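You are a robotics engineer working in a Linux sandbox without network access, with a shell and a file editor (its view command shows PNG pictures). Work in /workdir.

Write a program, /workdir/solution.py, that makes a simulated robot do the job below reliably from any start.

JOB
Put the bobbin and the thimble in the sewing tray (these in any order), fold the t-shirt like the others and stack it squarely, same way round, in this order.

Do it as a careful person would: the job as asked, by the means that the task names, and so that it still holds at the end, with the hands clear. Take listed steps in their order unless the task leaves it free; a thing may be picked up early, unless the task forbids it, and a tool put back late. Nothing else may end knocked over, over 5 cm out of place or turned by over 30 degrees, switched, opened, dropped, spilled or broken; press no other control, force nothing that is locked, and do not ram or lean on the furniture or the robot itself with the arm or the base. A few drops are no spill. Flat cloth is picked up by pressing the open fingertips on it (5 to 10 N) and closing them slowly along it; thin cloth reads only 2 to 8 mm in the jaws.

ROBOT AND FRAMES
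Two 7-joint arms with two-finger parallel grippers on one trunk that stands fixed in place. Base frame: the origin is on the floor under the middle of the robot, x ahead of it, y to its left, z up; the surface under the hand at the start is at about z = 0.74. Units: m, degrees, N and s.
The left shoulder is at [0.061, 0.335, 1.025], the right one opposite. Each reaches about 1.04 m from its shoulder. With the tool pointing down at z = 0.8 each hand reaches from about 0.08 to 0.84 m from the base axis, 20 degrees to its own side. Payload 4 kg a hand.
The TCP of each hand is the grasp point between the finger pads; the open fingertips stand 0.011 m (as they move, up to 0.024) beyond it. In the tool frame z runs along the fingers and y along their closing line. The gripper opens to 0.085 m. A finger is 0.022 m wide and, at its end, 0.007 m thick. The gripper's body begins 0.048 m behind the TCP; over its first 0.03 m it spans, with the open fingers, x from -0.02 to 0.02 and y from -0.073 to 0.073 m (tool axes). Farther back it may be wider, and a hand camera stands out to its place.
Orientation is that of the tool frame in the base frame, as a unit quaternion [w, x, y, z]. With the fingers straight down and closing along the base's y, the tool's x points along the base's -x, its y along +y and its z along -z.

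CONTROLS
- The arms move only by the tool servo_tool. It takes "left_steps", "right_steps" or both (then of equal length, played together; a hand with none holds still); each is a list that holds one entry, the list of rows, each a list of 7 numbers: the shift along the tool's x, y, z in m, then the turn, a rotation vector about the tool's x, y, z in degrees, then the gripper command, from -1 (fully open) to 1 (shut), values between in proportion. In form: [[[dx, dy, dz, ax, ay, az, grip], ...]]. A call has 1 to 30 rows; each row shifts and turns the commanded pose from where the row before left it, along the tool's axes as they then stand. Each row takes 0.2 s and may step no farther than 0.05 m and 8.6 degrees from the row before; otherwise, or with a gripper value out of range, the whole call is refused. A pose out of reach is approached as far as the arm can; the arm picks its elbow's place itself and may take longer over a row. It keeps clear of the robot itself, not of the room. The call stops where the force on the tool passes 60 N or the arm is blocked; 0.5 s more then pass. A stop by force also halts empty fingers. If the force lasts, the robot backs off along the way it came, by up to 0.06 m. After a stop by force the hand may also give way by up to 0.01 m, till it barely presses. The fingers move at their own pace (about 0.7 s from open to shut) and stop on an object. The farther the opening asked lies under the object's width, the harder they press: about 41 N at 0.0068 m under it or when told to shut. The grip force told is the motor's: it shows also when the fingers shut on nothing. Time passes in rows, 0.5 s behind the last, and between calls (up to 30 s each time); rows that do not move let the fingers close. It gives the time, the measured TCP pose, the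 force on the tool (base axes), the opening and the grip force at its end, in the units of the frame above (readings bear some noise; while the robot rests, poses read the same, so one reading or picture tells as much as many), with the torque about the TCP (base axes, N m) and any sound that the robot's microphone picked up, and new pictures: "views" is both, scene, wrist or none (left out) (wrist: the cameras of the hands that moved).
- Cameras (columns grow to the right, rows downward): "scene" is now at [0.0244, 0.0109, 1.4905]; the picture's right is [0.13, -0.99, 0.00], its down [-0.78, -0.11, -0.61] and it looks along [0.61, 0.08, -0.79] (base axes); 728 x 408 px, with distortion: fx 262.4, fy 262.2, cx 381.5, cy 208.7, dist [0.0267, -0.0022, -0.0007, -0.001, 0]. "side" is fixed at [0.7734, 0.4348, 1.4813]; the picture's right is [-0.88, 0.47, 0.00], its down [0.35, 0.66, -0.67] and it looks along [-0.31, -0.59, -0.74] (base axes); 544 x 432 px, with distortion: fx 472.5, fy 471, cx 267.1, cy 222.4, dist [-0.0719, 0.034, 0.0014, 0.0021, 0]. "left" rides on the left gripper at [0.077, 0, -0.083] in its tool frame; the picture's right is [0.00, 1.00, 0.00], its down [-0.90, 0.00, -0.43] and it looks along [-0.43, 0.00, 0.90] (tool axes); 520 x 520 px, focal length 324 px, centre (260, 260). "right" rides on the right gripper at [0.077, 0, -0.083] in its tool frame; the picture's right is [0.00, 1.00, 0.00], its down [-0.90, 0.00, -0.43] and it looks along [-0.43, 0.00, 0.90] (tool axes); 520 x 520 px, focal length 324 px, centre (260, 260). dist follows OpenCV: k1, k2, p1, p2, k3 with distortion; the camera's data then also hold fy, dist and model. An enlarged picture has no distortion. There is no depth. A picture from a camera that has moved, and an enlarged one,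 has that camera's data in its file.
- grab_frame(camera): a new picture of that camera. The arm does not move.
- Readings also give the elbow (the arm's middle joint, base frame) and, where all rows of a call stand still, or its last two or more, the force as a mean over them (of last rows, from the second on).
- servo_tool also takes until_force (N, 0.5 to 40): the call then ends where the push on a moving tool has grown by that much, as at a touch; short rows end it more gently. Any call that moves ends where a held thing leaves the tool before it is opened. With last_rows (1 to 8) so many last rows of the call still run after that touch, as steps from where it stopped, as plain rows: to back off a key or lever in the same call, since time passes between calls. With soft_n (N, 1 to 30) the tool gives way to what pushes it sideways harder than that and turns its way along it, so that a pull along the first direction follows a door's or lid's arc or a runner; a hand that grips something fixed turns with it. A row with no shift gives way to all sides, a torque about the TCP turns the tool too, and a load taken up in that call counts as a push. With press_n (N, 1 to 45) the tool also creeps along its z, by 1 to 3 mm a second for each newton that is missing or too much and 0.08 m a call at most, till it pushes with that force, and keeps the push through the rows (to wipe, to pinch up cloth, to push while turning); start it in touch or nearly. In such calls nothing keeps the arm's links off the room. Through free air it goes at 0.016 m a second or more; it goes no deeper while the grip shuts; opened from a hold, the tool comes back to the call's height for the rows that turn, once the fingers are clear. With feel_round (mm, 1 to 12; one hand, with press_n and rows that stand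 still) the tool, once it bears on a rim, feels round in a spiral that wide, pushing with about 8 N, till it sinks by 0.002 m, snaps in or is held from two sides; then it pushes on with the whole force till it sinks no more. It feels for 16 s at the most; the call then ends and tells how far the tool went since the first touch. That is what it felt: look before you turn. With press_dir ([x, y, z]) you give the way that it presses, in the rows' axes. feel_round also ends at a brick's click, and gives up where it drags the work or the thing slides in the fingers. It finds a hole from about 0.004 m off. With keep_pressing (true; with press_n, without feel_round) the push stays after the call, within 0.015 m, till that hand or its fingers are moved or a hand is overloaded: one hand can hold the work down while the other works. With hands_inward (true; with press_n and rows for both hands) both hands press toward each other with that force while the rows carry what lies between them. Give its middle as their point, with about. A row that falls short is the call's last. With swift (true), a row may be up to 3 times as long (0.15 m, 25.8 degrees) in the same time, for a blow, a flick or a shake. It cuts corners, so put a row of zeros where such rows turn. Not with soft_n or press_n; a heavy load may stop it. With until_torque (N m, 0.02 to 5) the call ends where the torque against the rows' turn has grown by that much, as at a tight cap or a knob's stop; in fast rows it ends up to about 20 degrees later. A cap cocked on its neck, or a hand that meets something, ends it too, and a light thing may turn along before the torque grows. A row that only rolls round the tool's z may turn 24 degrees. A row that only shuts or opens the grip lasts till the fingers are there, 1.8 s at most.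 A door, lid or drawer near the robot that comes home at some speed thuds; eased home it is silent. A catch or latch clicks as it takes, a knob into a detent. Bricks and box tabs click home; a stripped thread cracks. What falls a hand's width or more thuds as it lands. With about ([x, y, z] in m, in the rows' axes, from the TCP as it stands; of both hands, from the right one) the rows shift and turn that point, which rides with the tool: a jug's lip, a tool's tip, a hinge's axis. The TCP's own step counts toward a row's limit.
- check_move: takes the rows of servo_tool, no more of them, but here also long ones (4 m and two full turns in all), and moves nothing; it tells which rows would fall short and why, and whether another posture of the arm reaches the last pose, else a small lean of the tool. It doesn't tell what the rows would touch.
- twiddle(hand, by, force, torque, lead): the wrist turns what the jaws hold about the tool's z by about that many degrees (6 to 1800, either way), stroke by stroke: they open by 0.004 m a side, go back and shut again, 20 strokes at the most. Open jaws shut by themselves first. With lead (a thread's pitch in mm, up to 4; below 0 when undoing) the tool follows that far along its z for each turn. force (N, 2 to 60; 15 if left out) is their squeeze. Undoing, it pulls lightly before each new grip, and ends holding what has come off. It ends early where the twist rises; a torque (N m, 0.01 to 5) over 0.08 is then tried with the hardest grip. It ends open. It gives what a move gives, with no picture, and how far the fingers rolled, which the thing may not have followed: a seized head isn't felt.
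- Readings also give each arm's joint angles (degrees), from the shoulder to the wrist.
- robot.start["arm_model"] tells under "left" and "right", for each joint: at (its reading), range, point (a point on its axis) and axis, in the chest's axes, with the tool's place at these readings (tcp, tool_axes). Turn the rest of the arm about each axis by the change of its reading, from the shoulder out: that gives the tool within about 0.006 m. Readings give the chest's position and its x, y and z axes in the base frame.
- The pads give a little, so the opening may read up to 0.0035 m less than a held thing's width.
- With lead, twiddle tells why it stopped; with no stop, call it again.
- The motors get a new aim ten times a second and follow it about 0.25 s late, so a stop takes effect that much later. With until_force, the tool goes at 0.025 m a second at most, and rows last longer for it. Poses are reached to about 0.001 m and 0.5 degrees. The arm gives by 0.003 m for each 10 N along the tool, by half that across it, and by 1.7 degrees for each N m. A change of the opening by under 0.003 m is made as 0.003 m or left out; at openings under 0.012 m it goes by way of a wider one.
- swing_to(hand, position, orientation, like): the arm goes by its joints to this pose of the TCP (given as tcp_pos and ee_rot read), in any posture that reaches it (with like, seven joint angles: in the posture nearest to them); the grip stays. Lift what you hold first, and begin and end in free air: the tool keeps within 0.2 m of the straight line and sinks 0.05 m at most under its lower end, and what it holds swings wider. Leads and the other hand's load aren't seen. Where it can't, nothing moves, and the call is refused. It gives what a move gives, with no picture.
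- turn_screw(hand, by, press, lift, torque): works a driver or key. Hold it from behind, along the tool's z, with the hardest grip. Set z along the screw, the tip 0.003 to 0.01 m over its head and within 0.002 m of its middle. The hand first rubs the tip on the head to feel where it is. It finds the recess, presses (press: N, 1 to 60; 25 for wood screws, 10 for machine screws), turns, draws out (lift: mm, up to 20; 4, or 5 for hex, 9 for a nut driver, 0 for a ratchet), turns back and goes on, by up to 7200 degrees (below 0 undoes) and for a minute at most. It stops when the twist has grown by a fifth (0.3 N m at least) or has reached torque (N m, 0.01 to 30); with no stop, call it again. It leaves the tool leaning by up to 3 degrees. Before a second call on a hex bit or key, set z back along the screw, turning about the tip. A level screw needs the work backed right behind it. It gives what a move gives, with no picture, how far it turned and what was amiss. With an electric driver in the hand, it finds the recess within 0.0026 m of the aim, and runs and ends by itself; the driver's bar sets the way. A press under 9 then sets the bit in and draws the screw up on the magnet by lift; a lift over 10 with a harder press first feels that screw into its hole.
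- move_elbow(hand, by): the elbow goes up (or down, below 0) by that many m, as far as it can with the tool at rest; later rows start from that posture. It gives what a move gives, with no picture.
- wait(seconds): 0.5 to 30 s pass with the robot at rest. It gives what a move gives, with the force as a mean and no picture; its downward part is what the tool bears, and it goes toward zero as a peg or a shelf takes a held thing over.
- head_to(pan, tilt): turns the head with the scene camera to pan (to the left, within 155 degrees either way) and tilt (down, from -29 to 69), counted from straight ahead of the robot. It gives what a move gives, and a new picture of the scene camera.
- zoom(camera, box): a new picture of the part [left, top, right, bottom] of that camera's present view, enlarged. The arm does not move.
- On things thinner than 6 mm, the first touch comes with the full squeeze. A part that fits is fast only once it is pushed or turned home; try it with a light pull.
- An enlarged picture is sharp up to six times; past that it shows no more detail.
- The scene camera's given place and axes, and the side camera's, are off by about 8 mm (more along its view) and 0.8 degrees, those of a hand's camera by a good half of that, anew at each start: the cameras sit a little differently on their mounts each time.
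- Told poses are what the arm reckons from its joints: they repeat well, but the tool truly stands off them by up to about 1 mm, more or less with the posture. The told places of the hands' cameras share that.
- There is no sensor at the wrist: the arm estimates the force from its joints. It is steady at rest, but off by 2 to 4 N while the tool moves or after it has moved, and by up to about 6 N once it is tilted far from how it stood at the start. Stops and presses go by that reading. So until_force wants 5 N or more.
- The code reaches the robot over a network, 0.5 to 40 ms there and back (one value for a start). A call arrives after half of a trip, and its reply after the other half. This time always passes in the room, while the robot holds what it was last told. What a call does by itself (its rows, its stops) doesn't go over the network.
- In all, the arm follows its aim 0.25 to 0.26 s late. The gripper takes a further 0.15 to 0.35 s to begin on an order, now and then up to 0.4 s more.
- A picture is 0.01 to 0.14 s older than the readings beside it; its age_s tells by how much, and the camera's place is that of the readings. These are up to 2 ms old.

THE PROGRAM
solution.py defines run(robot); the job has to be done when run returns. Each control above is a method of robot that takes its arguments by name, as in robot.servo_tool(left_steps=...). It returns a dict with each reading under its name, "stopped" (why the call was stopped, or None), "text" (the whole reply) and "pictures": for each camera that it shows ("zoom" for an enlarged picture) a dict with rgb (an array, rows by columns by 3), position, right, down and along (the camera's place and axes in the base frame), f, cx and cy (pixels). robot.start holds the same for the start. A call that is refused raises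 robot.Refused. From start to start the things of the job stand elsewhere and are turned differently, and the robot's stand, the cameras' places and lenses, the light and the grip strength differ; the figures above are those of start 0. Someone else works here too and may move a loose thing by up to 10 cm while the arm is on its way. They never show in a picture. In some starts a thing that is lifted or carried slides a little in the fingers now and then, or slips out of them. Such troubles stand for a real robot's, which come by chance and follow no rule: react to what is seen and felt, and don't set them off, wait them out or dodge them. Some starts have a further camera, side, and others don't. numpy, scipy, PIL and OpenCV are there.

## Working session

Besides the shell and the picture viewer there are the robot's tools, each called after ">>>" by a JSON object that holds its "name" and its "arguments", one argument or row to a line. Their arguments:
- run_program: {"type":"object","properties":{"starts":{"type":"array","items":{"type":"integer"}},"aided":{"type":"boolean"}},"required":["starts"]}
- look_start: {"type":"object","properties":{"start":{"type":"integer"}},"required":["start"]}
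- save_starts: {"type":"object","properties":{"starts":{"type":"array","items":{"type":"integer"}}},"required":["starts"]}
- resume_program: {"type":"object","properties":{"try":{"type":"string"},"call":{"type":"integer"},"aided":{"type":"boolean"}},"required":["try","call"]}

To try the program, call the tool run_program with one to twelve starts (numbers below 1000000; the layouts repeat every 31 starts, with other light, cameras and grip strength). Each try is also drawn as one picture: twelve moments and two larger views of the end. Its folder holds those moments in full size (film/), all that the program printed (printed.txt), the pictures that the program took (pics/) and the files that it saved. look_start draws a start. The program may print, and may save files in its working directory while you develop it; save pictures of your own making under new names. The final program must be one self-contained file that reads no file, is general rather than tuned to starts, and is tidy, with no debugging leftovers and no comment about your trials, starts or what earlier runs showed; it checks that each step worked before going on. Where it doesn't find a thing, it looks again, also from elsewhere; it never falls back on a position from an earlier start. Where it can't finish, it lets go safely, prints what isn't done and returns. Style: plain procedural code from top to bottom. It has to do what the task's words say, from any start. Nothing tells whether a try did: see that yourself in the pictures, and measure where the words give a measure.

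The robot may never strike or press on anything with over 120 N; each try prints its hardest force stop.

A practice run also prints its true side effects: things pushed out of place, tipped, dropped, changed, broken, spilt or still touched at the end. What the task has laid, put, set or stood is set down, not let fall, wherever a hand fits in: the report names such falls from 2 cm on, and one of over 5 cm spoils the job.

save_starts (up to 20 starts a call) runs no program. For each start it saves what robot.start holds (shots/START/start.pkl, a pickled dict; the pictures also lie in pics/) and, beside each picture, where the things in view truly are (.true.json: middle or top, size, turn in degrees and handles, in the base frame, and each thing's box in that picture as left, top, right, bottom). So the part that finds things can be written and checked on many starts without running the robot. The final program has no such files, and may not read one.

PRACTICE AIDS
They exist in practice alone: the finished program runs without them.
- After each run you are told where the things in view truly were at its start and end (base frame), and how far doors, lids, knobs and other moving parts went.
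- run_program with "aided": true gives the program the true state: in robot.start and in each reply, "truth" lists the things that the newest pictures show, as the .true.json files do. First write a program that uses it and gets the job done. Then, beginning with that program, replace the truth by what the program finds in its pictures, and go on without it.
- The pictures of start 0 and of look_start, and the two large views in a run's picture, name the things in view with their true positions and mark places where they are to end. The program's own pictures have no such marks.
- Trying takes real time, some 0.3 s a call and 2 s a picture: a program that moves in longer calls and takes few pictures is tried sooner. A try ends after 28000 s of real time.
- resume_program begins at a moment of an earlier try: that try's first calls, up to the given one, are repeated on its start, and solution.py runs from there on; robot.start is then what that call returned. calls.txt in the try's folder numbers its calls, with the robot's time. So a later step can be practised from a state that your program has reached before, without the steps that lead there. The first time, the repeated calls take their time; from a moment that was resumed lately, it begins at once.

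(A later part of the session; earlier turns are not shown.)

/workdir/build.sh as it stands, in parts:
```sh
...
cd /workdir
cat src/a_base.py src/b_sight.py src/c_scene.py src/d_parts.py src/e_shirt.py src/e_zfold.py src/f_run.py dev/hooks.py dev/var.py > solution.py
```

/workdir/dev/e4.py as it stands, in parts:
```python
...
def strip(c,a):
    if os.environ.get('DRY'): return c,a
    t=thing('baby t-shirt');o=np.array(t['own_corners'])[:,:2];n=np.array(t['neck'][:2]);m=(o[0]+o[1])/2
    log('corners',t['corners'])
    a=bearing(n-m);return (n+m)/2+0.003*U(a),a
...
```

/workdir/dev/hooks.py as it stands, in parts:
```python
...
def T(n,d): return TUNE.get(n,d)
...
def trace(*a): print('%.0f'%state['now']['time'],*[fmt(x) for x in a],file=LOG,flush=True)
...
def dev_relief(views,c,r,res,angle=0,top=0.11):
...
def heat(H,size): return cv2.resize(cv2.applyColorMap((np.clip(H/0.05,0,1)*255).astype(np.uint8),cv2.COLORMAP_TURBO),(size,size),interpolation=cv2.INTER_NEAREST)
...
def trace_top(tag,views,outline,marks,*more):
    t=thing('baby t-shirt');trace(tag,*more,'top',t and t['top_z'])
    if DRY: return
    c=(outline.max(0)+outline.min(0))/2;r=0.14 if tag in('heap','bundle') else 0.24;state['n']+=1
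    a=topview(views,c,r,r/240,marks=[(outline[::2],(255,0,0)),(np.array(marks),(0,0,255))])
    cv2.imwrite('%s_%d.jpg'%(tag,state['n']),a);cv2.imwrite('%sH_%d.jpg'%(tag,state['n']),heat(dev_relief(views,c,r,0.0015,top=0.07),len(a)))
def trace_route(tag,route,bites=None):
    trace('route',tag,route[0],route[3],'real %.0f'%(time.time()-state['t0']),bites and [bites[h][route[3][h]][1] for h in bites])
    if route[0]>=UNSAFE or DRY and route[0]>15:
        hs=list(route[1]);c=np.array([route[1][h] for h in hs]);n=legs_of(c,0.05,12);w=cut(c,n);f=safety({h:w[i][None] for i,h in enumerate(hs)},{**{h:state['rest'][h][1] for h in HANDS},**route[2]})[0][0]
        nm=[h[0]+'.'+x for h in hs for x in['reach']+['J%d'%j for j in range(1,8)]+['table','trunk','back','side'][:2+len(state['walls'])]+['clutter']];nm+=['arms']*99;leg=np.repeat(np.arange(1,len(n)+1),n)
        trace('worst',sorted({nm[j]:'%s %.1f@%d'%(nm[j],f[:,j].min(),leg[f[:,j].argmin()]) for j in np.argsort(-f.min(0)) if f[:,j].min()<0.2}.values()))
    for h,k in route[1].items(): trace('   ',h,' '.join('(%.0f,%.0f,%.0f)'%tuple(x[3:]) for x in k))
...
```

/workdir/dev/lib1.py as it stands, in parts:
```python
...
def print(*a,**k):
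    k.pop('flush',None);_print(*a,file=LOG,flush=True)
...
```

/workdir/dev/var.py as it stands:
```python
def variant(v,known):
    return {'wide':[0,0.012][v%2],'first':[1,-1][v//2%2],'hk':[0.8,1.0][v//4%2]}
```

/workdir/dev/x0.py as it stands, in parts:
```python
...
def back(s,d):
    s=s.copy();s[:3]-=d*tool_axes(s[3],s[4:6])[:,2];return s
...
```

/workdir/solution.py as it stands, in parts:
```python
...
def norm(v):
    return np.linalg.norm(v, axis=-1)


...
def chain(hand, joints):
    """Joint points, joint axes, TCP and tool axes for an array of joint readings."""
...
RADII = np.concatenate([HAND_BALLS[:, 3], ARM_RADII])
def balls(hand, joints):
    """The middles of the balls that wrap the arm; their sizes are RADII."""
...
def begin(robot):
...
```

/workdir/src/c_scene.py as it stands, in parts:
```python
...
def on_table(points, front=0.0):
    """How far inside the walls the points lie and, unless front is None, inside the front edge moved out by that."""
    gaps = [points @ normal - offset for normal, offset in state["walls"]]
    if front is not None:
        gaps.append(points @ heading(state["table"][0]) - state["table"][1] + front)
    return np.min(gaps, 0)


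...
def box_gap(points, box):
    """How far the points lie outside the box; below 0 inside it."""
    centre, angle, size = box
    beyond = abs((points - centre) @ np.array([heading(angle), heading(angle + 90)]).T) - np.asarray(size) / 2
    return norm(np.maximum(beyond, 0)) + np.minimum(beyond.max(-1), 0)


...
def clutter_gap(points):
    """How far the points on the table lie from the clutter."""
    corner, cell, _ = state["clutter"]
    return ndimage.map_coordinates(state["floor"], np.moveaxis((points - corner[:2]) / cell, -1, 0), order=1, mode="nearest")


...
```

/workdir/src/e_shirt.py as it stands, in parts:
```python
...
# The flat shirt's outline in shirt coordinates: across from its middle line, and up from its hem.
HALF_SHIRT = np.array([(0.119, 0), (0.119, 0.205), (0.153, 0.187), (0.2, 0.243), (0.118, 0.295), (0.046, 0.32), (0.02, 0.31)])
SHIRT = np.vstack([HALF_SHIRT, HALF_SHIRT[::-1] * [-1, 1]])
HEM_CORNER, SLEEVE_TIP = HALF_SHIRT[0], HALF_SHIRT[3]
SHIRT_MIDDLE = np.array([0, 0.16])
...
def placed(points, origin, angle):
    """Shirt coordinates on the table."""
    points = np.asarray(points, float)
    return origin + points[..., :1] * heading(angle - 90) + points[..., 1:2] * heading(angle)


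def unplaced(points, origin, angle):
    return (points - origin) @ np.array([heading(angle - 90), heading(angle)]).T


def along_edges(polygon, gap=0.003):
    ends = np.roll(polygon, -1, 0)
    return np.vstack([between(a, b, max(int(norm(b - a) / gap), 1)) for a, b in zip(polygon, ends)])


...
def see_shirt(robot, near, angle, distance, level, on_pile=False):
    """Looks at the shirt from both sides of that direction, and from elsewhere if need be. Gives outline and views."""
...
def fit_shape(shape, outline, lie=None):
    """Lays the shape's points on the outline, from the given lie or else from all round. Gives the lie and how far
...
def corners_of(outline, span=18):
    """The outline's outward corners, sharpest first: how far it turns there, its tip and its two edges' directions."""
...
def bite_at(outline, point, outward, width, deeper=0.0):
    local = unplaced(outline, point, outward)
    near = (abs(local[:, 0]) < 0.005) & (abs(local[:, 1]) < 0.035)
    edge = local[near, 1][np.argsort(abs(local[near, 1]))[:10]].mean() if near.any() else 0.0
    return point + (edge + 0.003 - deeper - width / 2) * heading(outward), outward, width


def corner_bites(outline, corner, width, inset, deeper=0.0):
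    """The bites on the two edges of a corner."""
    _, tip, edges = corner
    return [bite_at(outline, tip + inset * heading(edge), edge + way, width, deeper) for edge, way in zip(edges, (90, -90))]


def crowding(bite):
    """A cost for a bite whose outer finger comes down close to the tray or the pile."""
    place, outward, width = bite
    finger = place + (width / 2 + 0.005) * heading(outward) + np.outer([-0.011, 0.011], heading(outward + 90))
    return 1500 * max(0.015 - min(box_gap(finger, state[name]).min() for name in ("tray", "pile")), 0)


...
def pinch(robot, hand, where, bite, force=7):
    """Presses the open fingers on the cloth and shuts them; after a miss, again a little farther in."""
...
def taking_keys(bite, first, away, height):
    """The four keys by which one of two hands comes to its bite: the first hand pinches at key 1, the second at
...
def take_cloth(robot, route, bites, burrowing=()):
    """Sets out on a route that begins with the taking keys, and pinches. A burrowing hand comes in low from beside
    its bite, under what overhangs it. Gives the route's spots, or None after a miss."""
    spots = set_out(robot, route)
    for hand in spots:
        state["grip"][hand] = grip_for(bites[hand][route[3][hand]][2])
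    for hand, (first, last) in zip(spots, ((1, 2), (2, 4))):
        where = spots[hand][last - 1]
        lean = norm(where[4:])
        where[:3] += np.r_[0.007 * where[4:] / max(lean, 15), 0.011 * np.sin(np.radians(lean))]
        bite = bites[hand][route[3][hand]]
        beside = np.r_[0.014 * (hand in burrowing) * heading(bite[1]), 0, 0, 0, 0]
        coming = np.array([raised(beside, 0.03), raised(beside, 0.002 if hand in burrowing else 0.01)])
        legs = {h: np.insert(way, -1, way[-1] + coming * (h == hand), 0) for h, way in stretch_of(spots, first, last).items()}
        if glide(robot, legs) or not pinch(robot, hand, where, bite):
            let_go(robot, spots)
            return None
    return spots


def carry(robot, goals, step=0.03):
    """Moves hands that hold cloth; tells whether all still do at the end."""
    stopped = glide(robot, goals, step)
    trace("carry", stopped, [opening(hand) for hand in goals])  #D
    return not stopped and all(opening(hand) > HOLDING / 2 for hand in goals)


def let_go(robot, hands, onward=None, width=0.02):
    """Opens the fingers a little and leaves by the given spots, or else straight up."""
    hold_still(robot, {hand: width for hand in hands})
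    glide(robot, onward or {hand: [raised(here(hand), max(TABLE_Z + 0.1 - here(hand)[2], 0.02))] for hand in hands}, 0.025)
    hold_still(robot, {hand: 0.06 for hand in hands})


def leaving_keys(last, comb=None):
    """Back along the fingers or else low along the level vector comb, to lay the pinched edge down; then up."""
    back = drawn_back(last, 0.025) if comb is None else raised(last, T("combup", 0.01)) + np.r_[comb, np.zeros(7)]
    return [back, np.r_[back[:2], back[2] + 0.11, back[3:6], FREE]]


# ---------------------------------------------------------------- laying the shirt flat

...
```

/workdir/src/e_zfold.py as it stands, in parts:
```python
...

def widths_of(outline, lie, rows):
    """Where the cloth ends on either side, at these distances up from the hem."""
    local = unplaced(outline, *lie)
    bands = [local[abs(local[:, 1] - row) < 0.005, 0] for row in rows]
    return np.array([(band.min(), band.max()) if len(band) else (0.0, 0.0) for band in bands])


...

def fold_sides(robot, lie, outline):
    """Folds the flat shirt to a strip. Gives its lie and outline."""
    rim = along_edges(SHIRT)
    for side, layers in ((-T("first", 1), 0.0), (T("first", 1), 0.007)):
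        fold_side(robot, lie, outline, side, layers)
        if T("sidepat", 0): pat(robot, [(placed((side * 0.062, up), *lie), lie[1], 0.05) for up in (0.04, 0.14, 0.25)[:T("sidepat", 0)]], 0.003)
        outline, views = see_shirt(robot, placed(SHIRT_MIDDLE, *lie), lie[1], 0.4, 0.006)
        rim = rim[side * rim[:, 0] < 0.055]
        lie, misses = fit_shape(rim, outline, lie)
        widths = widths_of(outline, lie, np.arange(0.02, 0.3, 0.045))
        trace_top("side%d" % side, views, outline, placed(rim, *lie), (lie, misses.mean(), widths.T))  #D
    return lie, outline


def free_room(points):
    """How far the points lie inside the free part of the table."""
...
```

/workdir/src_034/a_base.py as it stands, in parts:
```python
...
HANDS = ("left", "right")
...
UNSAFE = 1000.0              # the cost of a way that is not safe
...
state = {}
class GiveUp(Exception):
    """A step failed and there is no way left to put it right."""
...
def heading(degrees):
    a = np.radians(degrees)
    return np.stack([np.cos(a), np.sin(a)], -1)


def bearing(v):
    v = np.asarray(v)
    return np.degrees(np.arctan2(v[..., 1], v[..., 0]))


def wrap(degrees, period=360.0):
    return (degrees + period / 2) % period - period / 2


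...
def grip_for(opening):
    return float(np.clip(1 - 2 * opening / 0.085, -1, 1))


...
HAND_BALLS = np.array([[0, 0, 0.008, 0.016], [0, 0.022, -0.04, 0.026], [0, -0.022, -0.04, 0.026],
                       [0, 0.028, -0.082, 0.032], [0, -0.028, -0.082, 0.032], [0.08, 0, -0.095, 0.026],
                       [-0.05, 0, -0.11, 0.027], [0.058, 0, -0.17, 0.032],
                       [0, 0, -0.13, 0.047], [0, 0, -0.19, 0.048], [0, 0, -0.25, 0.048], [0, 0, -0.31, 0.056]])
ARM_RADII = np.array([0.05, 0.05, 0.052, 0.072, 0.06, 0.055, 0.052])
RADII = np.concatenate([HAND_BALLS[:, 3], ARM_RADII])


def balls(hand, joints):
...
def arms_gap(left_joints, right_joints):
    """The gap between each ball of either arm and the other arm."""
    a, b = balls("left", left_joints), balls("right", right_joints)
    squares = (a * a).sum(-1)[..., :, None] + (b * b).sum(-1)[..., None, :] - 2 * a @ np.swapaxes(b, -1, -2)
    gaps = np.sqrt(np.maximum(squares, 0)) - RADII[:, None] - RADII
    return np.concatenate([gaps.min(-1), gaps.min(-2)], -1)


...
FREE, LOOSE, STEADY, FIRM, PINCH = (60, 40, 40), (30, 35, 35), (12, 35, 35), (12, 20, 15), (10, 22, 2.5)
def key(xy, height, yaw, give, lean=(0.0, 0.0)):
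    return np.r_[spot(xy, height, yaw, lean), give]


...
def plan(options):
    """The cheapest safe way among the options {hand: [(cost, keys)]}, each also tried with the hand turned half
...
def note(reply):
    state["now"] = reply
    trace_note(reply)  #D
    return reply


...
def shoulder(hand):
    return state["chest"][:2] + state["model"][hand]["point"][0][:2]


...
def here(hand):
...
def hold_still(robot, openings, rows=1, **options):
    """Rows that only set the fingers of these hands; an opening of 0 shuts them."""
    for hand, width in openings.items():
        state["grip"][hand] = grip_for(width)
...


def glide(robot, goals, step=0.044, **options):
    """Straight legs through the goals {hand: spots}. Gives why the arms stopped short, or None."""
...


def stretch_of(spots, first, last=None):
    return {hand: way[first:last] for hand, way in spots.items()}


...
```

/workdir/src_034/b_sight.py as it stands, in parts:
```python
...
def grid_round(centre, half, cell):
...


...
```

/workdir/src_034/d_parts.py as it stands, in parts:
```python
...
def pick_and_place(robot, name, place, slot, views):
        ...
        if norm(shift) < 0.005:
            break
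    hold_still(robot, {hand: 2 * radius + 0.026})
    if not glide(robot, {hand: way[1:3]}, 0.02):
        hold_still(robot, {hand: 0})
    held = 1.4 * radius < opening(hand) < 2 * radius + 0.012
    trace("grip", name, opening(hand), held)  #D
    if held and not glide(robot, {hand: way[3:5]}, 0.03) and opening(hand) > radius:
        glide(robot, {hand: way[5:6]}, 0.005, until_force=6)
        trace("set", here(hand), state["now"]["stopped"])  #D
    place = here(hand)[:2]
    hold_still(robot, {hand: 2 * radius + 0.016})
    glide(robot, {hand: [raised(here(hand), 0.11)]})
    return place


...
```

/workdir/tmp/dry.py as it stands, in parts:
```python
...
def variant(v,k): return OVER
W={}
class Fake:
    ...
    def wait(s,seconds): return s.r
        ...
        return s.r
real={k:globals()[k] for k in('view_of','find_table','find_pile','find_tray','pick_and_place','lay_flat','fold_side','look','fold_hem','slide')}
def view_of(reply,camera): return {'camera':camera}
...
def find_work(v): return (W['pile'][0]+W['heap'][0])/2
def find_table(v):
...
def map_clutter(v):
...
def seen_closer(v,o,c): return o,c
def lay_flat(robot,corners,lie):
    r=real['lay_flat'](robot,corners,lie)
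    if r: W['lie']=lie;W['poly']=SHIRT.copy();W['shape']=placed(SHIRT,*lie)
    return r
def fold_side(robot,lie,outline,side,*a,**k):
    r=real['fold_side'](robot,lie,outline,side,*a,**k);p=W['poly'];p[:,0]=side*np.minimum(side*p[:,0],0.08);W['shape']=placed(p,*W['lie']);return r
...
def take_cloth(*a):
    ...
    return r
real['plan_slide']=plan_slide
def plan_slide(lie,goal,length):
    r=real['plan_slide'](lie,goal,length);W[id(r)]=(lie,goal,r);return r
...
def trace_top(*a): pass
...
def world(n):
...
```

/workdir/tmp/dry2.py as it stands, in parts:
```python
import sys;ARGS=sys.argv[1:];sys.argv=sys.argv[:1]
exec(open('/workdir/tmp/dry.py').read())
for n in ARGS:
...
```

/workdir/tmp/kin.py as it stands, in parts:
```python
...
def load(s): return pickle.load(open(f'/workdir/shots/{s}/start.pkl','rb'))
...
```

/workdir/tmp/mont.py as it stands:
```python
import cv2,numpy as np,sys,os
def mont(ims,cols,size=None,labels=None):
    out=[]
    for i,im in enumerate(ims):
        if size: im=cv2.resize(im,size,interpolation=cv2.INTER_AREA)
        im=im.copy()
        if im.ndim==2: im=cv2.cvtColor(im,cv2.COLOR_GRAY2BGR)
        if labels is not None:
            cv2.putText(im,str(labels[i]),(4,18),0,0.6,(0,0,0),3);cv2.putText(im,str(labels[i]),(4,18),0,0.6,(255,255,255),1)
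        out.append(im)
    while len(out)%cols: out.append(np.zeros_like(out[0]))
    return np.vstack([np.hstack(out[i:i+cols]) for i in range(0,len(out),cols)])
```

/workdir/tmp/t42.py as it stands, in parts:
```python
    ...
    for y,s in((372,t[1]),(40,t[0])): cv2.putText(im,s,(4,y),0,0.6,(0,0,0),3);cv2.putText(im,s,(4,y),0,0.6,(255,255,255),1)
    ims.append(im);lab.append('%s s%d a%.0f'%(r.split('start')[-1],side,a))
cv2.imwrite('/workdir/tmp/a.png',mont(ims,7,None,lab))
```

View /workdir/tmp/a.png

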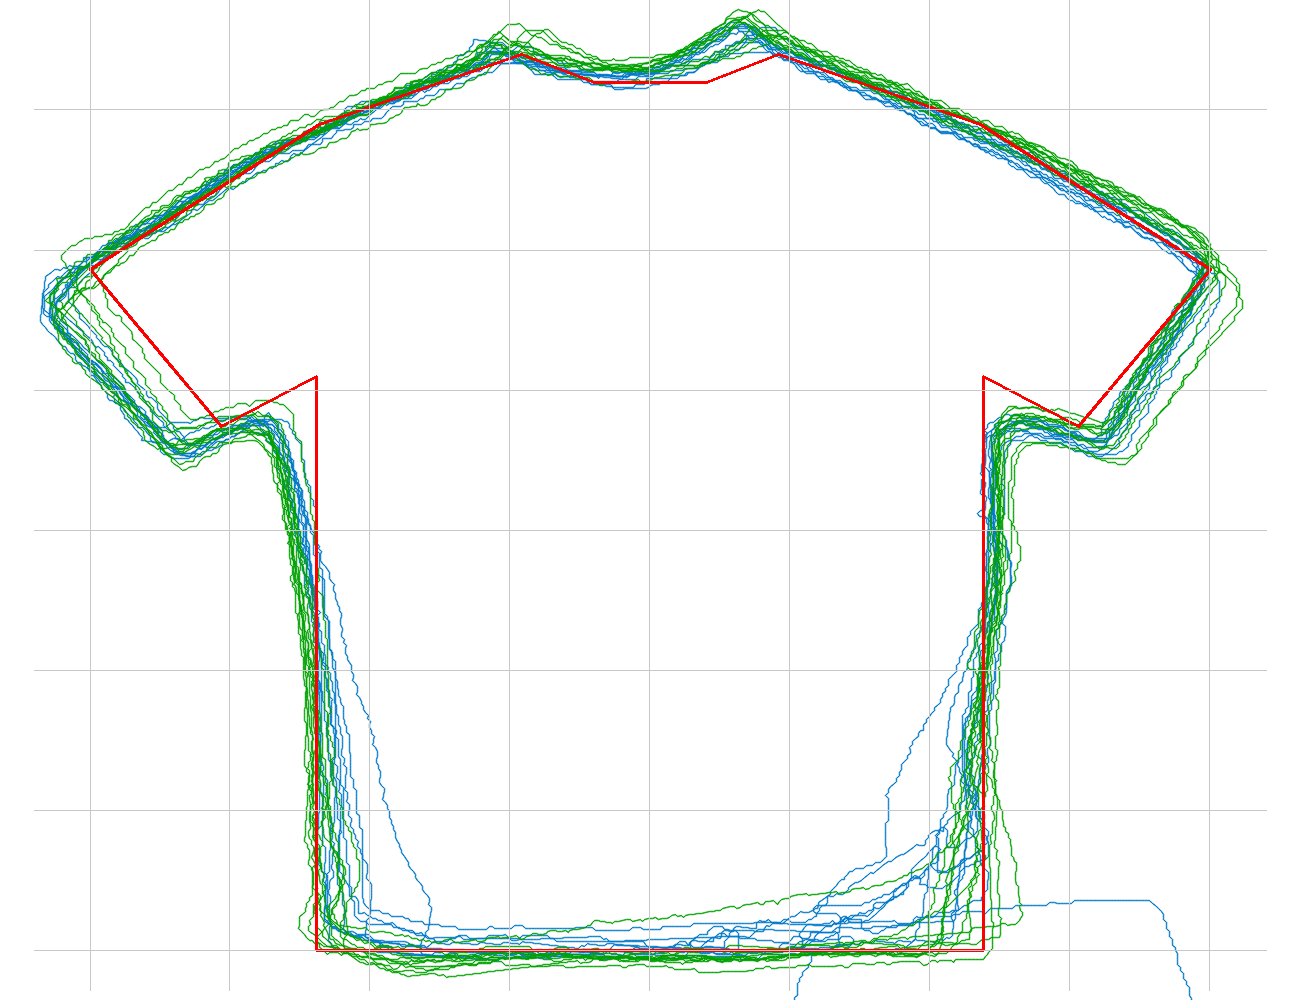

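```bash
cd /workdir && cat > tmp/t44.py <<'E'
import sys,os,glob,re
os.environ['DRY']='1'
exec(compile(open('/workdir/solution.py').read(),'/workdir/solution.py','exec'))
sys.path.insert(0,'/workdir/tmp');import kin
class F:
    def __init__(s,n): s.start=kin.load(n)
begin(F(7));N=len(RADII)
def show(l,r):
    a,b=balls('left',np.array(l,float)),balls('right',np.array(r,float));g=norm(a[:,None]-b)-RADII[:,None]-RADII;i,j=np.unravel_index(g.argmin(),g.shape);return '%.3f L%d R%d'%(g.min(),i,j),'trunk L',(norm(a[:,:2])-RADII).round(3)[12:]
R=[2,64,4,26,8,92,-48]
for l in([50,66,0,26,-5,83,-39],[48,65,-2,28,-3,82,-38],[42,72,-50,27,45,85,-51],[42,73,-50,28,45,84,-51]): print(l,*show(l,R));print(chain('left',np.array(l,float))[0][[0,1,3,5]])
# largest J1 seen with each J2
M={}
for f in glob.glob('runs/0[23]*/joints.txt'):
    for ln in open(f):
        v=re.findall(r'\[([^\]]*)\]',ln)
        if len(v)<6: continue
        for h,q in(('l',v[0]),('r',v[3])):
            q=np.array(q.split(),float);k=(h,int(q[1]//10*10))
            if k not in M or q[0]>M[k][0][0]: M[k]=(q,f[5:17])
for k in sorted(M): print(k,*M[k])
E
python3 tmp/t44.py; grep -h refused runs/0[23]*/log.txt | cut -c1-150 | head -30
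```

```text
[50, 66, 0, 26, -5, 83, -39] 0.009 L11 R14 trunk L [0.431 0.368 0.309 0.241 0.219 0.209 0.218]
[[ 0.06   0.33   0.896]
 [ 0.064  0.334  1.025]
 [ 0.311  0.039  1.196]
 [ 0.508 -0.206  1.185]]
[48, 65, -2, 28, -3, 82, -38] 0.023 L11 R14 trunk L [0.438 0.375 0.317 0.251 0.229 0.217 0.224]
[[ 0.06   0.33   0.896]
 [ 0.064  0.334  1.025]
 [ 0.319  0.05   1.203]
 [ 0.52  -0.191  1.186]]
[42, 72, -50, 27, 45, 85, -51] 0.008 L11 R15 trunk L [0.439 0.388 0.345 0.296 0.265 0.244 0.24 ]
[[ 0.06   0.33   0.896]
 [ 0.063  0.334  1.025]
 [ 0.361  0.069  1.159]
 [ 0.503 -0.212  1.163]]
[42, 73, -50, 28, 45, 84, -51] 0.010 L11 R15 trunk L [0.438 0.388 0.345 0.297 0.266 0.244 0.24 ]
[[ 0.06   0.33   0.896]
 [ 0.063  0.334  1.025]
 [ 0.363  0.067  1.152]
 [ 0.501 -0.215  1.147]]
('l', -30) [-18. -21.   2. 102.   0.  73.   0.] 029_start30/
('l', -10) [ 40.  -1. -15. 105.  10.  70. -59.] 035_start40/
('l', 0) [ 53.   2.  -3. 127.   0.  40.  -0.] 029_start13/
('l', 10) [ 92.  13.  30. 130.  24.  19.  42.] 034_start241
('l', 20) [ 74.  22.  11. 108.  -6.  51. -96.] 029_start2/j
('l', 30) [  83.   34.   36.  107.   12.   17. -129.] 034_start148
('l', 40) [ 95.  40.  40. 106.  28.  12. -33.] 029_start28/
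('l', 50) [ 92.  53.  30. 117.  74.  21. -29.] 029_start2/j
('l', 60) [ 76.  60.  38.  94.  18.  18. -34.] 035_start40/
('l', 70) [74. 75.  3. 26.  4. 73. -9.] 029_start28/
('l', 80) [ 70.  81.  17.  21.  11.  52. -53.] 035_start41/
('l', 90) [ 57.  91.  12.   1.  11.  53. -37.] 035_start41/
('l', 100) [-39. 100. -79.  98.   5.  34. 113.] 034_start24/
('r', -40) [121. -35.  82.  90.  34.  95. 142.] 035_start43/
('r', -30) [ 10. -24.  -2. 121.   1.  71. -11.] 035_start40/
('r', -20) [ 36. -11.  -3. 138.  -1.  41.   2.] 034_start210
('r', -10) [ 30.  -2.  -3. 107.   7.  67. -37.] 034_start210
('r', 0) [ 36.   6.  -2. 114.   0.  49.  -0.] 029_start1/j
('r', 10) [ 59.  19.  58. 129.  28.  10.  33.] 029_start4/j
('r', 20) [ 70.  24.  15. 108.  -8.  48. -53.] 029_start13/
('r', 30) [ 68.  33.  13. 112. -12.  36. -49.] 029_start13/
('r', 40) [ 94.  46.  63. 126.  13.  12.  34.] 029_start13/
('r', 50) [ 66.  50.  43. 125.   4.   7.  46.] 029_start2/j
('r', 60) [ 85.  64.  53. 120.   6.   8.  31.] 029_start13/
('r', 70) [ 45.  75.   3.  24.   2.  94. -18.] 029_start13/
('r', 80) [ 29.  83.  21.  23.  20.  58. -78.] 035_start54/
('r', 90) [ 18.  90.  17.   3.  18.  64. -63.] 035_start43/
242 refused left [-19.    5.2   1.9 101.4  -0.4  73.3   0.8] [ 16.973  65.408   1.372  27.628  -1.679  84.323 104.847] it found no way there; nothing 
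254 refused left [-1.5 35.4  1.1 64.5 -0.9 78.8 52.8] [ 16.973  65.408   1.372  27.628  -1.679  84.323 104.847] it found no way there; nothing moved
256 refused left [ 7.5 50.6  0.8 45.9 -1.1 81.6 78.9] [ 16.973  65.408   1.372  27.628  -1.679  84.323 104.847] it found no way there; nothing moved
85 refused left [-17.2   5.4   3.1 101.3  -0.4  73.4   1. ] [ 45.953  29.885   0.125  94.182  -0.075  55.939 -30.809] it found no way there; nothing m
88 refused left [ 14.   17.7   1.2  97.7  -0.1  64.6 -15. ] [ 45.953  29.885   0.125  94.182  -0.075  55.939 -30.809] it found no way there; nothing m
89 refused left [ 29.8  23.9   0.2  95.7   0.3  60.5 -23.6] [ 45.953  29.885   0.125  94.182  -0.075  55.939 -30.809] it found no way there; nothing m
354 refused left [-18.8   5.3   1.2 101.4   0.   73.2   0.3] [ 60.959  56.711   1.432  46.587  -0.104  76.839 -16.9  ] it found no way there; nothing 
357 refused left [20.6 31.1  0.5 73.8  0.4 75.2 -8.7] [ 60.959  56.711   1.432  46.587  -0.104  76.839 -16.9  ] it found no way there; nothing moved
359 refused left [ 40.5  44.    0.1  60.    0.9  76.2 -13.4] [ 60.959  56.711   1.432  46.587  -0.104  76.839 -16.9  ] it found no way there; nothing 
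365 refused left [-18.1   5.3   2.1 101.5  -0.3  73.3   0.7] [ 60.959  56.711   1.432  46.587  -0.104  76.839 -16.9  ] it found no way there; nothing 
367 refused left [21.2 31.   1.1 74.   0.2 75.  -8.7] [ 60.959  56.711   1.432  46.587  -0.104  76.839 -16.9  ] it found no way there; nothing moved
370 refused left [ 40.8  44.    0.5  59.9   0.6  76.3 -13.1] [ 60.959  56.711   1.432  46.587  -0.104  76.839 -16.9  ] it found no way there; nothing 
376 refused left [-18.4   5.3   2.  101.4  -0.4  73.4   0.6] [ 60.959  56.711   1.432  46.587  -0.104  76.839 -16.9  ] it found no way there; nothing 
380 refused left [21.  30.9  1.2 73.9  0.  75.2 -8.3] [ 60.959  56.711   1.432  46.587  -0.104  76.839 -16.9  ] it found no way there; nothing moved
382 refused left [ 40.4  43.7   0.2  60.3   0.7  76.  -13.1] [ 60.959  56.711   1.432  46.587  -0.104  76.839 -16.9  ] it found no way there; nothing 
226 refused left [-16.4   5.1   3.8 101.5  -0.3  73.2   0.5] [ 50.061  66.299   0.274  26.02   -5.088  83.277 -38.986] it found no way there; nothing 
229 refused left [ 16.5  35.9   1.3  63.3  -2.1  78.7 -19.9] [ 50.061  66.299   0.274  26.02   -5.088  83.277 -38.986] it found no way there; nothing 
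230 refused left [ 32.9  51.3  -0.7  44.2  -2.2  81.3 -30.5] [ 50.061  66.299   0.274  26.02   -5.088  83.277 -38.986] it found no way there; nothing 
```

```bash
cd /workdir && python3 - <<'E'
import sys; sys.path.insert(0,'tmp')
from mont import *
ims=[cv2.resize(cv2.imread(f'runs/035_start{s}/{n}.jpg'),(640,640),interpolation=cv2.INTER_CUBIC) for s in(31,40) for n in('heap_1','flat_2')]
cv2.imwrite('tmp/a.png',mont(ims,2))
E
grep -A6 "route lay" runs/035_start31/log.txt runs/035_start40/log.txt | cut -c22-220; grep -h -A5 "route lay" runs/035_*/log.txt | grep pinch | awk '{print $3,$(NF-1)}' | tr '\n' ' '
```

```text
txt:143 route lay 7.833 {'left': 0, 'right': 0} real 219 None
txt-143     left (157,8,-5) (157,6,-3) (157,6,-3) (157,7,-2) (189,-3,0) (226,10,-11) (234,36,-13) (229,30,-17) (217,-9,-7) (218,-2,-2) (218,-0,-0) (218,-0,-0) (218,-0,-0)
txt-143     right (-257,1,-1) (-257,0,-1) (-257,0,-0) (-257,-0,1) (-226,-16,-5) (-195,16,-3) (-196,42,7) (-197,37,9) (-195,-7,1) (-195,-2,0) (-195,-0,0) (-195,-0,0) (-195,-0,0)
txt-167 pinch left [  0.732  -0.023   0.743 156.412   6.383  -3.09 ] 0.0021 34.1
txt-171 pinch right [   0.634   -0.152    0.742 -256.926    0.354    1.182] 0.0021 33.6
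txt-175 carry None (0.0021 0.0021)
txt-185 carry None (0.0021 0.0021)

txt:157 route lay 6.539 {'left': 0, 'right': 0} real 246 None
txt-157     left (155,2,1) (155,0,-0) (155,-0,0) (155,-1,0) (187,-13,-2) (222,-1,-20) (234,30,-14) (233,25,-16) (214,-16,-7) (217,-4,-2) (218,-0,-0) (218,-0,-0) (218,-0,-0)
txt-157     right (-262,1,-1) (-262,1,-1) (-261,0,-1) (-261,0,-0) (-228,2,-1) (-191,13,1) (-188,35,7) (-190,30,6) (-196,-12,-3) (-198,-3,-1) (-198,-0,-0) (-198,-0,0) (-198,-0,0)
txt-181 pinch left [  0.699   0.023   0.743 155.178   0.485  -0.459] 0.0021 29.7
txt-185 pinch right [   0.598   -0.109    0.743 -261.24     0.311    0.186] 0.0016 29.2
txt-190 carry None (0.0021 0.0016)
txt-200 carry None (0.0021 0.0016)
left 0.0021 right 0.0021 left 0.0013 left 0.0013 left 0.0019 left 0 left 0.0019 right 0.0019 left 0 left 0.0019 right 0.0019 left 0.0015 right 0.0019 left 0.0021 right 0.0016 left 0.0025 right 0.0017 left 0.0021 right 0.0021 left 0.0023 right 0.0016 left 0.0024 right 0.0033 left 0 left 0.002 right 0.002 
```

View /workdir/tmp/a.png

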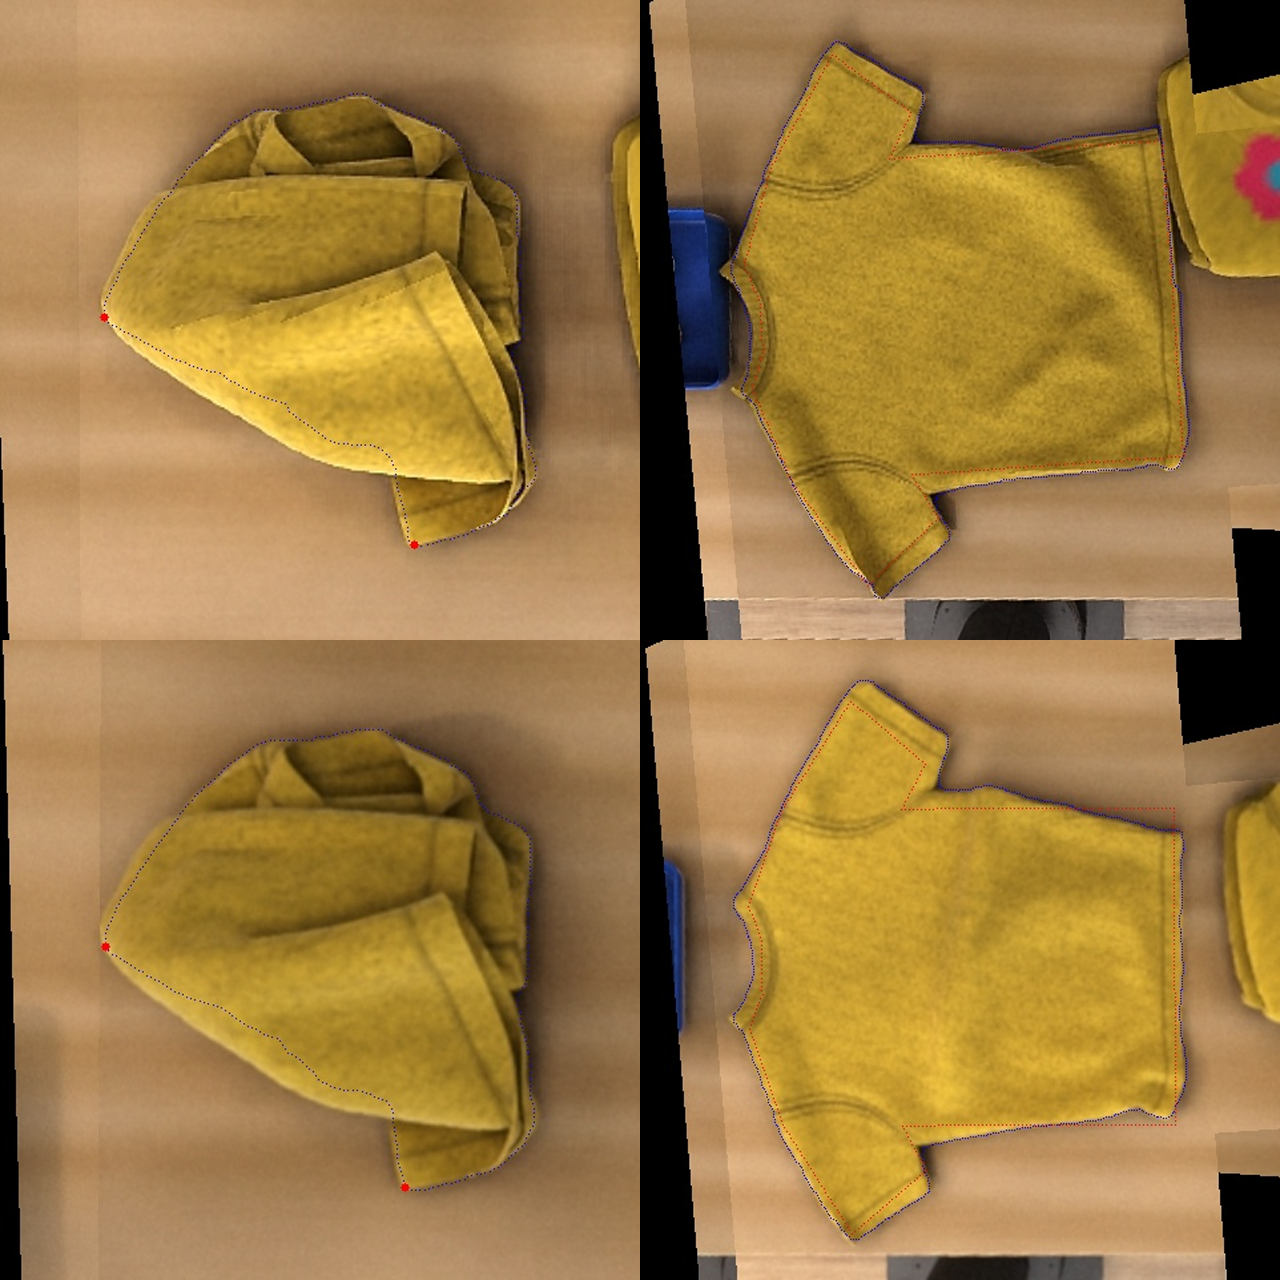

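```bash
cd /workdir && cp -r src src_035 && python3 - <<'E'
p='src/a_base.py';s=open(p).read()
s=s.replace('''RADII = np.concatenate([HAND_BALLS[:, 3], ARM_RADII])
''','''RADII = np.concatenate([HAND_BALLS[:, 3], ARM_RADII])
BERTHS = RADII + 0.009 * (np.arange(len(RADII)) > 10)       # the robot keeps its arms farther apart than its hands
''')
s=s.replace("gaps = np.sqrt(np.maximum(squares, 0)) - RADII[:, None] - RADII","gaps = np.sqrt(np.maximum(squares, 0)) - BERTHS[:, None] - BERTHS")
s=s.replace('''def stretch_of(spots''','''def touch_down(robot, hand, where, step, force):
    """Lowers the hand toward the spot till it touches. The force reading jumps at times, so a touch more than 2 cm
    above the lowest point must be felt again."""
    for _ in range(4):
        before = here(hand)[2]
        glide(robot, {hand: [where]}, step, until_force=force)
        if here(hand)[2] < where[2] + 0.008 or before - here(hand)[2] < 0.002:
            return


def stretch_of(spots''').replace("more than 2 cm\n    above the lowest point must be felt again","well above\n    the spot must be felt again")
open(p,'w').write(s)
p='src/d_parts.py';s=open(p).read()
s=s.replace("glide(robot, {hand: way[5:6]}, 0.005, until_force=6)","touch_down(robot, hand, way[5], 0.005, 6)")
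open(p,'w').write(s)

p='src/e_shirt.py';s=open(p).read()
s=s.replace('''HALF_SHIRT = np.array([(0.119, 0), (0.119, 0.205), (0.153, 0.187), (0.2, 0.243), (0.118, 0.295), (0.046, 0.32), (0.02, 0.31)])''',
'''HALF_SHIRT = np.array([(0.117, 0), (0.121, 0.1), (0.128, 0.188), (0.165, 0.18), (0.206, 0.238), (0.12, 0.295), (0.046, 0.326), (0.018, 0.315)])''')
s=s.replace("HALF_SHIRT[0], HALF_SHIRT[3]","HALF_SHIRT[0], HALF_SHIRT[4]")
s=s.replace('''    for hand in spots:
        state["grip"][hand] = grip_for(bites[hand][route[3][hand]][2])
''','''    hold_still(robot, {hand: bites[hand][route[3][hand]][2] for hand in spots})
''')
s=s.replace('''        if glide(robot, legs) or not pinch(robot, hand, where, bite):''','''        if glide(robot, legs) or here(hand)[2] > where[2] + 0.02 or not pinch(robot, hand, where, bite):''')
i=s.index("# ---------------------------------------------------------------- laying the shirt flat")
s=s[:i]+'''def folding_keys(hand, start, lie, side, yaw, lean):
    """The keys that carry the sleeve (left hand) or the hem's corner (right hand) from its place in the flat shirt
    over onto the back, and leave it there."""
    mirror, heights = {"left": (T("sum_s", 0.18), T("hs", (0.06, 0.07, 0.04, 0.022))), "right": (T("sum_h", 0.155), T("hh", (0.022, 0.028, 0.022, 0.01)))}[hand]
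    across, up = unplaced(start, *lie)
    end, outward = placed((side * mirror - across, up), *lie), side * heading(lie[1] - 90)
    keys = [key(start + (end - start) * share, height, yaw, give, part * lean * outward) for height, (share, part, give) in
            zip(heights, ((0.25, 0.15, STEADY), (0.5, 0.45, STEADY), (0.8, 0.85, STEADY), (1, 1, FIRM)))]
    return keys + leaving_keys(keys[-1])


# ---------------------------------------------------------------- laying the shirt out

GRIPS = np.array([(-0.194, 0.239), (-0.106, 0.011)])      # where a sleeve and the hem below it are held
HANG = 0.395                 # height of the hands from which the shirt just reaches the table


def free_room(points, overhang=0.0):
    """How far the points lie inside the free part of the table."""
    return np.minimum.reduce([on_table(points, overhang), on_table(points, None) - 0.04, clutter_gap(points),
                              box_gap(points, state["tray"]), box_gap(points, state["pile"])])


def choose_lies():
    """Lies that have room for the shirt within good reach, the best first. The near sleeve needs no table under it."""
    angle = state["table"][0]
    centres = grid_round(state["middle"], 0.45, 0.007).reshape(-1, 2)
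    centres = centres[(on_table(centres) > 0.09) & (free_room(centres) > 0.09)]
    rim, fits = along_edges(SHIRT, 0.015) - SHIRT_MIDDLE, []
    rim = np.vstack([rim, 0.6 * rim[::4]])
    for a in angle + np.arange(55.0, 136.0, 5.0):
        points = placed(rim, centres[:, None], a)
        room = free_room(points, np.maximum(-rim[:, 0] - 0.085, 0)).min(1)
        dragged = free_room(points[:, rim[:, 0] > 0] + 0.25 * rim[rim[:, 0] > 0, :1] * heading(a - 80)).min(1)
        start = placed(GRIPS - SHIRT_MIDDLE, centres[:, None], a) + (HANG + 0.04) * heading(a - 80)
        swept = np.minimum.reduce([on_table(start, None) - 0.04, clutter_gap(start) - 0.05, dragged + 0.005 + 0 * start[..., 0].T, ][:2]).min(1)
        far = [norm(placed(point - SHIRT_MIDDLE, centres, a) - shoulder(hand)) for hand, point in zip(HANDS, (SLEEVE_TIP, HEM_CORNER))]
        near = norm(placed(GRIPS - SHIRT_MIDDLE, centres[:, None], a)).min(1)
        cost = 100 * np.maximum(0.012 - room, 0) + 20 * np.maximum(0.03 - room, 0) + 400 * np.maximum(-room, 0)
        cost -= 60 * np.minimum(swept, 0) + 60 * np.minimum(dragged, 0)
        cost += sum((np.maximum(reach - 0.68, 0) / 0.12) ** 2 for reach in far) + (np.maximum(0.36 - near, 0) / 0.05) ** 2 + ((a - angle - 90) / 30) ** 2
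        best = cost.argmin()
        fits.append((cost[best], centres[best] - 0.16 * heading(a), a, room[best], dragged[best], swept[best]))
    fits.sort(key=lambda fit: fit[0])
    trace("lies", fits[0])  #D
    return [fit[1:3] for fit in fits[:5]]


def plan_laying(bites, lie):
    """A way that takes the shirt by a sleeve and the hem below it, lets it hang out, lays it down toward the robot
    and folds the side that it holds onto the back."""
    places = np.array([bites[hand][0][0] for hand in HANDS])
    line, middle = bearing(places[0] - places[1]), places.mean(0)
    ends = placed(GRIPS, *lie)
    halfway = heading(line + wrap(bearing(ends[0] - ends[1]) - line) / 2)
    far = heading(lie[1] - 80)
    lower = ends @ far - (ends @ far).min()
    drag, options = T("drag", 0.04), {}
    for i, (hand, side, outward) in enumerate(zip(HANDS, (1, -1), (33, 90))):
        keys = taking_keys(bites[hand][0], i == 0, side * heading(line), 0.004)
        yaw, top, turned = keys[0][3], HANG - lower[i], wrap(lie[1] + outward - bites[hand][0][1])
        keys += [key(middle + side * 0.47 * norm(ends[0] - ends[1]) * halfway - 0.04 * far, 0.19, yaw + turned / 2, LOOSE),
                 key(middle + ends[i] - ends.mean(0), top + 0.03, yaw + turned, FREE),
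                 key(ends[i] + (top + drag) * far, top + 0.02, yaw + turned, FREE),
                 key(ends[i] + (top + drag * 0.6) * far, top, yaw + turned, FREE)]
        for height in (0.2, 0.11, 0.03):
            hanging = max(height - lower[i], 0)
            keys.append(key(ends[i] + (hanging * (1 if height > 0.05 else 0.5) + drag * 0.6 * height / HANG) * far, 0.01 + hanging, yaw + turned, LOOSE if height > 0.05 else STEADY))
        options[hand] = [(0, keys + folding_keys(hand, ends[i], lie, -1, yaw + turned, 45))]
    return plan(options)


def lay_out(robot, route, bites):
    spots = take_cloth(robot, route, bites, ["left"])
    if spots is None:
        return
    if carry(robot, stretch_of(spots, 4, 7), 0.04):
        note(robot.wait(seconds=3.5))
        if carry(robot, stretch_of(spots, 7, 11), 0.026) and carry(robot, stretch_of(spots, 11, 15), 0.02):
            return let_go(robot, HANDS, stretch_of(spots, 15))
    glide(robot, stretch_of(spots, 10, 11), 0.03)
    let_go(robot, HANDS)


def spread_shirt(robot):
    """Gets the shirt to lie flat on its front with its near side folded in. Gives its lie and outline."""
    lies = choose_lies()
    near, rim = state["heap"], along_edges(SHIRT)
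    rim = rim[rim[:, 0] > -0.055]
    for attempt in range(4):
        outline, views = see_shirt(robot, near, state["table"][0] + 90, 0.3, 0.003)
        corners = corners_of(outline)
        pairs = [(a, b) for a, b in itertools.permutations(corners[:5], 2)
                 if (a[1] - b[1]) @ heading(state["table"][0] + 90) > 0 and norm(a[1] - b[1]) > 0.12]
        if not pairs:
            raise GiveUp("the shirt shows no corners to take it by")
        pair = max(pairs, key=lambda pair: pair[0][0] + pair[1][0] - 300 * (pair[0][1] + pair[1][1]) @ heading(state["table"][0]))
        trace_top("heap", views, outline, [c[1] for c in pair], [c[0] for c in corners])  #D
        bites = {hand: corner_bites(*seen_closer(views, outline, corner), *sizes)[:1]
                 for hand, corner, sizes in zip(HANDS, pair, ((0.02, 0.011, 0.0015), (0.028, 0.013, 0.0)))}
        for lie in lies:
            route = plan_laying(bites, lie)
            trace_route("lay", route)  #D
            if route[0] < UNSAFE:
                break
        lay_out(robot, route, bites)
        outline, views = see_shirt(robot, placed(SHIRT_MIDDLE + (0.05, 0), *lie), lie[1], 0.4, 0.004)
        lie, misses = fit_shape(rim, outline, lie)
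        trace_top("side-1", views, outline, placed(rim, *lie), (lie, misses.mean(), misses.max(), widths_of(outline, lie, np.arange(0.02, 0.3, 0.045)).T))  #D
        if misses.mean() < 0.012:
            return lie, outline
        near = outline.mean(0)
    raise GiveUp("the shirt would not lie flat")
'''
s=s.replace("swept = np.minimum.reduce([on_table(start, None) - 0.04, clutter_gap(start) - 0.05, dragged + 0.005 + 0 * start[..., 0].T, ][:2]).min(1)","swept = np.minimum(on_table(start, None) - 0.04, clutter_gap(start) - 0.05).min(1)")
open(p,'w').write(s)

p='src/e_zfold.py';s=open(p).read()
old=s[s.index("def fold_side("):s.index("def widths_of")]
new='''def fold_side(robot, lie, outline, side):
    """Folds one side of the shirt, with its sleeve, onto the back."""
    corners, bites, starts = corners_of(outline), {}, {}
    for hand, point, edges in zip(HANDS, (SLEEVE_TIP, HEM_CORNER), (((-126, -35), (147, 57)), ((90, 0), (180, -90)))):
        flat = placed(point * [side, 1], *lie)
        tip = min(corners, key=lambda c: norm(c[1] - flat) - 0.0002 * c[0])[1]
        if norm(tip - flat) > 0.06:
            return False
        bites[hand] = [bite_at(outline, tip + 0.013 * heading(lie[1] + side * (along - 90)), lie[1] + side * (outward - 90), 0.028) for along, outward in edges]
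        starts[hand] = [bite[0] + flat - tip for bite in bites[hand]]
    for lean in (45, 25):
        options = {hand: [] for hand in HANDS}
        for hand, away in zip(HANDS, (1, -1)):
            for bite, start, cost in zip(bites[hand], starts[hand], (0, 2 if hand == "left" else 15)):
                keys = taking_keys(bite, hand == "left", away * heading(lie[1]), 0.004)
                yaw = keys[0][3]
                options[hand].append((cost + crowding(bite), keys + [key(start, 0.016, yaw, STEADY)] + folding_keys(hand, start, lie, side, yaw, lean)))
        route = plan(options)
        trace_route("side", route, bites)  #D
        if route[0] < UNSAFE:
            break
    spots = take_cloth(robot, route, bites)
    if spots is None:
        return False
    done = carry(robot, stretch_of(spots, 4, 9), 0.02)
    let_go(robot, HANDS, stretch_of(spots, 9) if done else None)
    return done


'''
s=s.replace(old,new)
old=s[s.index("def fold_sides("):s.index("def plan_slide")]
new='''def fold_sides(robot, lie, outline):
    """Folds the shirt to a strip. Gives its lie and outline."""
    rim = along_edges(SHIRT)
    rim = rim[abs(rim[:, 0]) < 0.055]
    for _ in range(3):
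        fold_side(robot, lie, outline, 1)
        outline, views = see_shirt(robot, placed(SHIRT_MIDDLE, *lie), lie[1], 0.4, 0.006)
        widths = widths_of(outline, lie, np.arange(0.02, 0.3, 0.045))
        trace_top("side1", views, outline, placed(rim, *lie), (lie, widths.T))  #D
        if widths.max() < 0.12:
            return lie, outline
    raise GiveUp("the shirt's side would not fold")


'''
s=s.replace(old,new)
open(p,'w').write(s)
open('dev/var.py','w').write('''def variant(v,known):
    return {'hs':[(0.06,0.07,0.04,0.022),(0.05,0.055,0.035,0.018),(0.065,0.08,0.055,0.035)][v%3],'sum_h':[0.16,0.145][v//3%2],'hh':[(0.022,0.028,0.022,0.01),(0.03,0.04,0.03,0.016)][v//6%2]}
''')
p='dev/hooks.py';s=open(p).read()
s=s.replace('''heat(dev_relief(views,c,r,0.0015,top=0.07),len(a)))''','''heat(H:=dev_relief(views,c,r,0.0015,top=0.07),len(a)))
    m=np.zeros(H.shape,np.uint8);cv2.fillPoly(m,[np.int32((r-(outline-c))[:,::-1]/0.0015)],1);trace('   relief',np.percentile(H[cv2.erode(m,np.ones((15,15)))>0],[5,50,90,99])*1000)''')
open(p,'w').write(s)
p='tmp/dry.py';s=open(p).read()
s=s.replace("'lay_flat',","'plan_laying',")
old=s[s.index("def lay_flat"):s.index("def fold_side")]
s=s.replace(old,'''real['lay_out']=lay_out
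def plan_laying(bites,lie): W['lie']=lie;return real['plan_laying'](bites,lie)
def lay_out(*a):
    real['lay_out'](*a);p=W['poly']=SHIRT.copy();p[:,0]=np.maximum(p[:,0],-0.08);W['shape']=placed(p,*W['lie'])
''')
open(p,'w').write(s)
E
./build.sh; cat tmp/dry2.py; cat > tmp/t45.py <<'E'
import sys
A=sys.argv[1:];sys.argv=sys.argv[:1]
exec(open('/workdir/tmp/dry.py').read())
ims=[]
for n in range(31):
    world(n);state.clear();begin(Fake(n));state['middle']=find_work(0);find_table(0);state['tray']=W['tray'];state['pile']=W['pile'];map_clutter(0)
    print(n,end=' ');lie=choose_lies()[0];im=np.full((230,270,3),255,np.uint8);P=lambda p:np.int32(np.c_[95-p[:,1]*220,230-p[:,0]*220]) if n!=14 else np.int32(np.c_[190-p[:,1]*220,230-p[:,0]*220])
    g=grid_round((0.5,0),1,0.004).reshape(-1,2);u=P(g);ok=(u>=0).all(1)&(u<[270,230]).all(1);g,u=g[ok],u[ok];im[u[:,1],u[:,0]]=np.where(free_room(g)[:,None]>0,(180,210,230),(120,120,120))
    cv2.polylines(im,[P(placed(SHIRT,*lie))],True,(0,0,200),1);cv2.putText(im,'%d a%.0f'%(n,lie[1]),(4,14),0,0.5,(0,0,0),1)
    for h in HANDS: cv2.circle(im,tuple(int(v) for v in P(shoulder(h)[None])[0]),4,(255,0,0),-1)
    ims.append(im)
from mont import mont
cv2.imwrite('tmp/a.png',mont(ims,7))
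E
time python3 tmp/t45.py > tmp/o.txt; tail -3 tmp/o.txt
```

```text
import sys;ARGS=sys.argv[1:];sys.argv=sys.argv[:1]
exec(open('/workdir/tmp/dry.py').read())
for n in ARGS:
    print('=====',n);n=int(n);world(n);state.clear();robot=Fake(n);begin(robot);trace_begin(robot);state['middle']=find_work(0);find_table(0);state['doubt']=0.005;state['tray']=W['tray'];state['pile']=W['pile'];map_clutter(0);choose_rests()
    state['eye']='right';lie=choose_lies()[0];W['lie']=lie;p=W['poly']=SHIRT.copy();p[:,0]=np.clip(p[:,0],-0.078,0.078);W['shape']=placed(p,*lie)
    try:
        stack(robot,*fold_hem(robot,lie,ccw(W['shape'])));trace_end(0)
    except GiveUp as e: print('GIVEUP',e)
28 0 lies (1.52 [ 0.474 -0.395] 115 0.01379 -0.000773 0.03588)
29 0 lies (4.723 [ 0.386 -0.214] 70 0.001676 -0.01519 0.1615)
30 0 lies (5.502 [ 0.674 -0.105] 70 0.01504 0.01203 0.005177)
real	1m33.711s
user	1m29.443s
sys	0m3.514s
```

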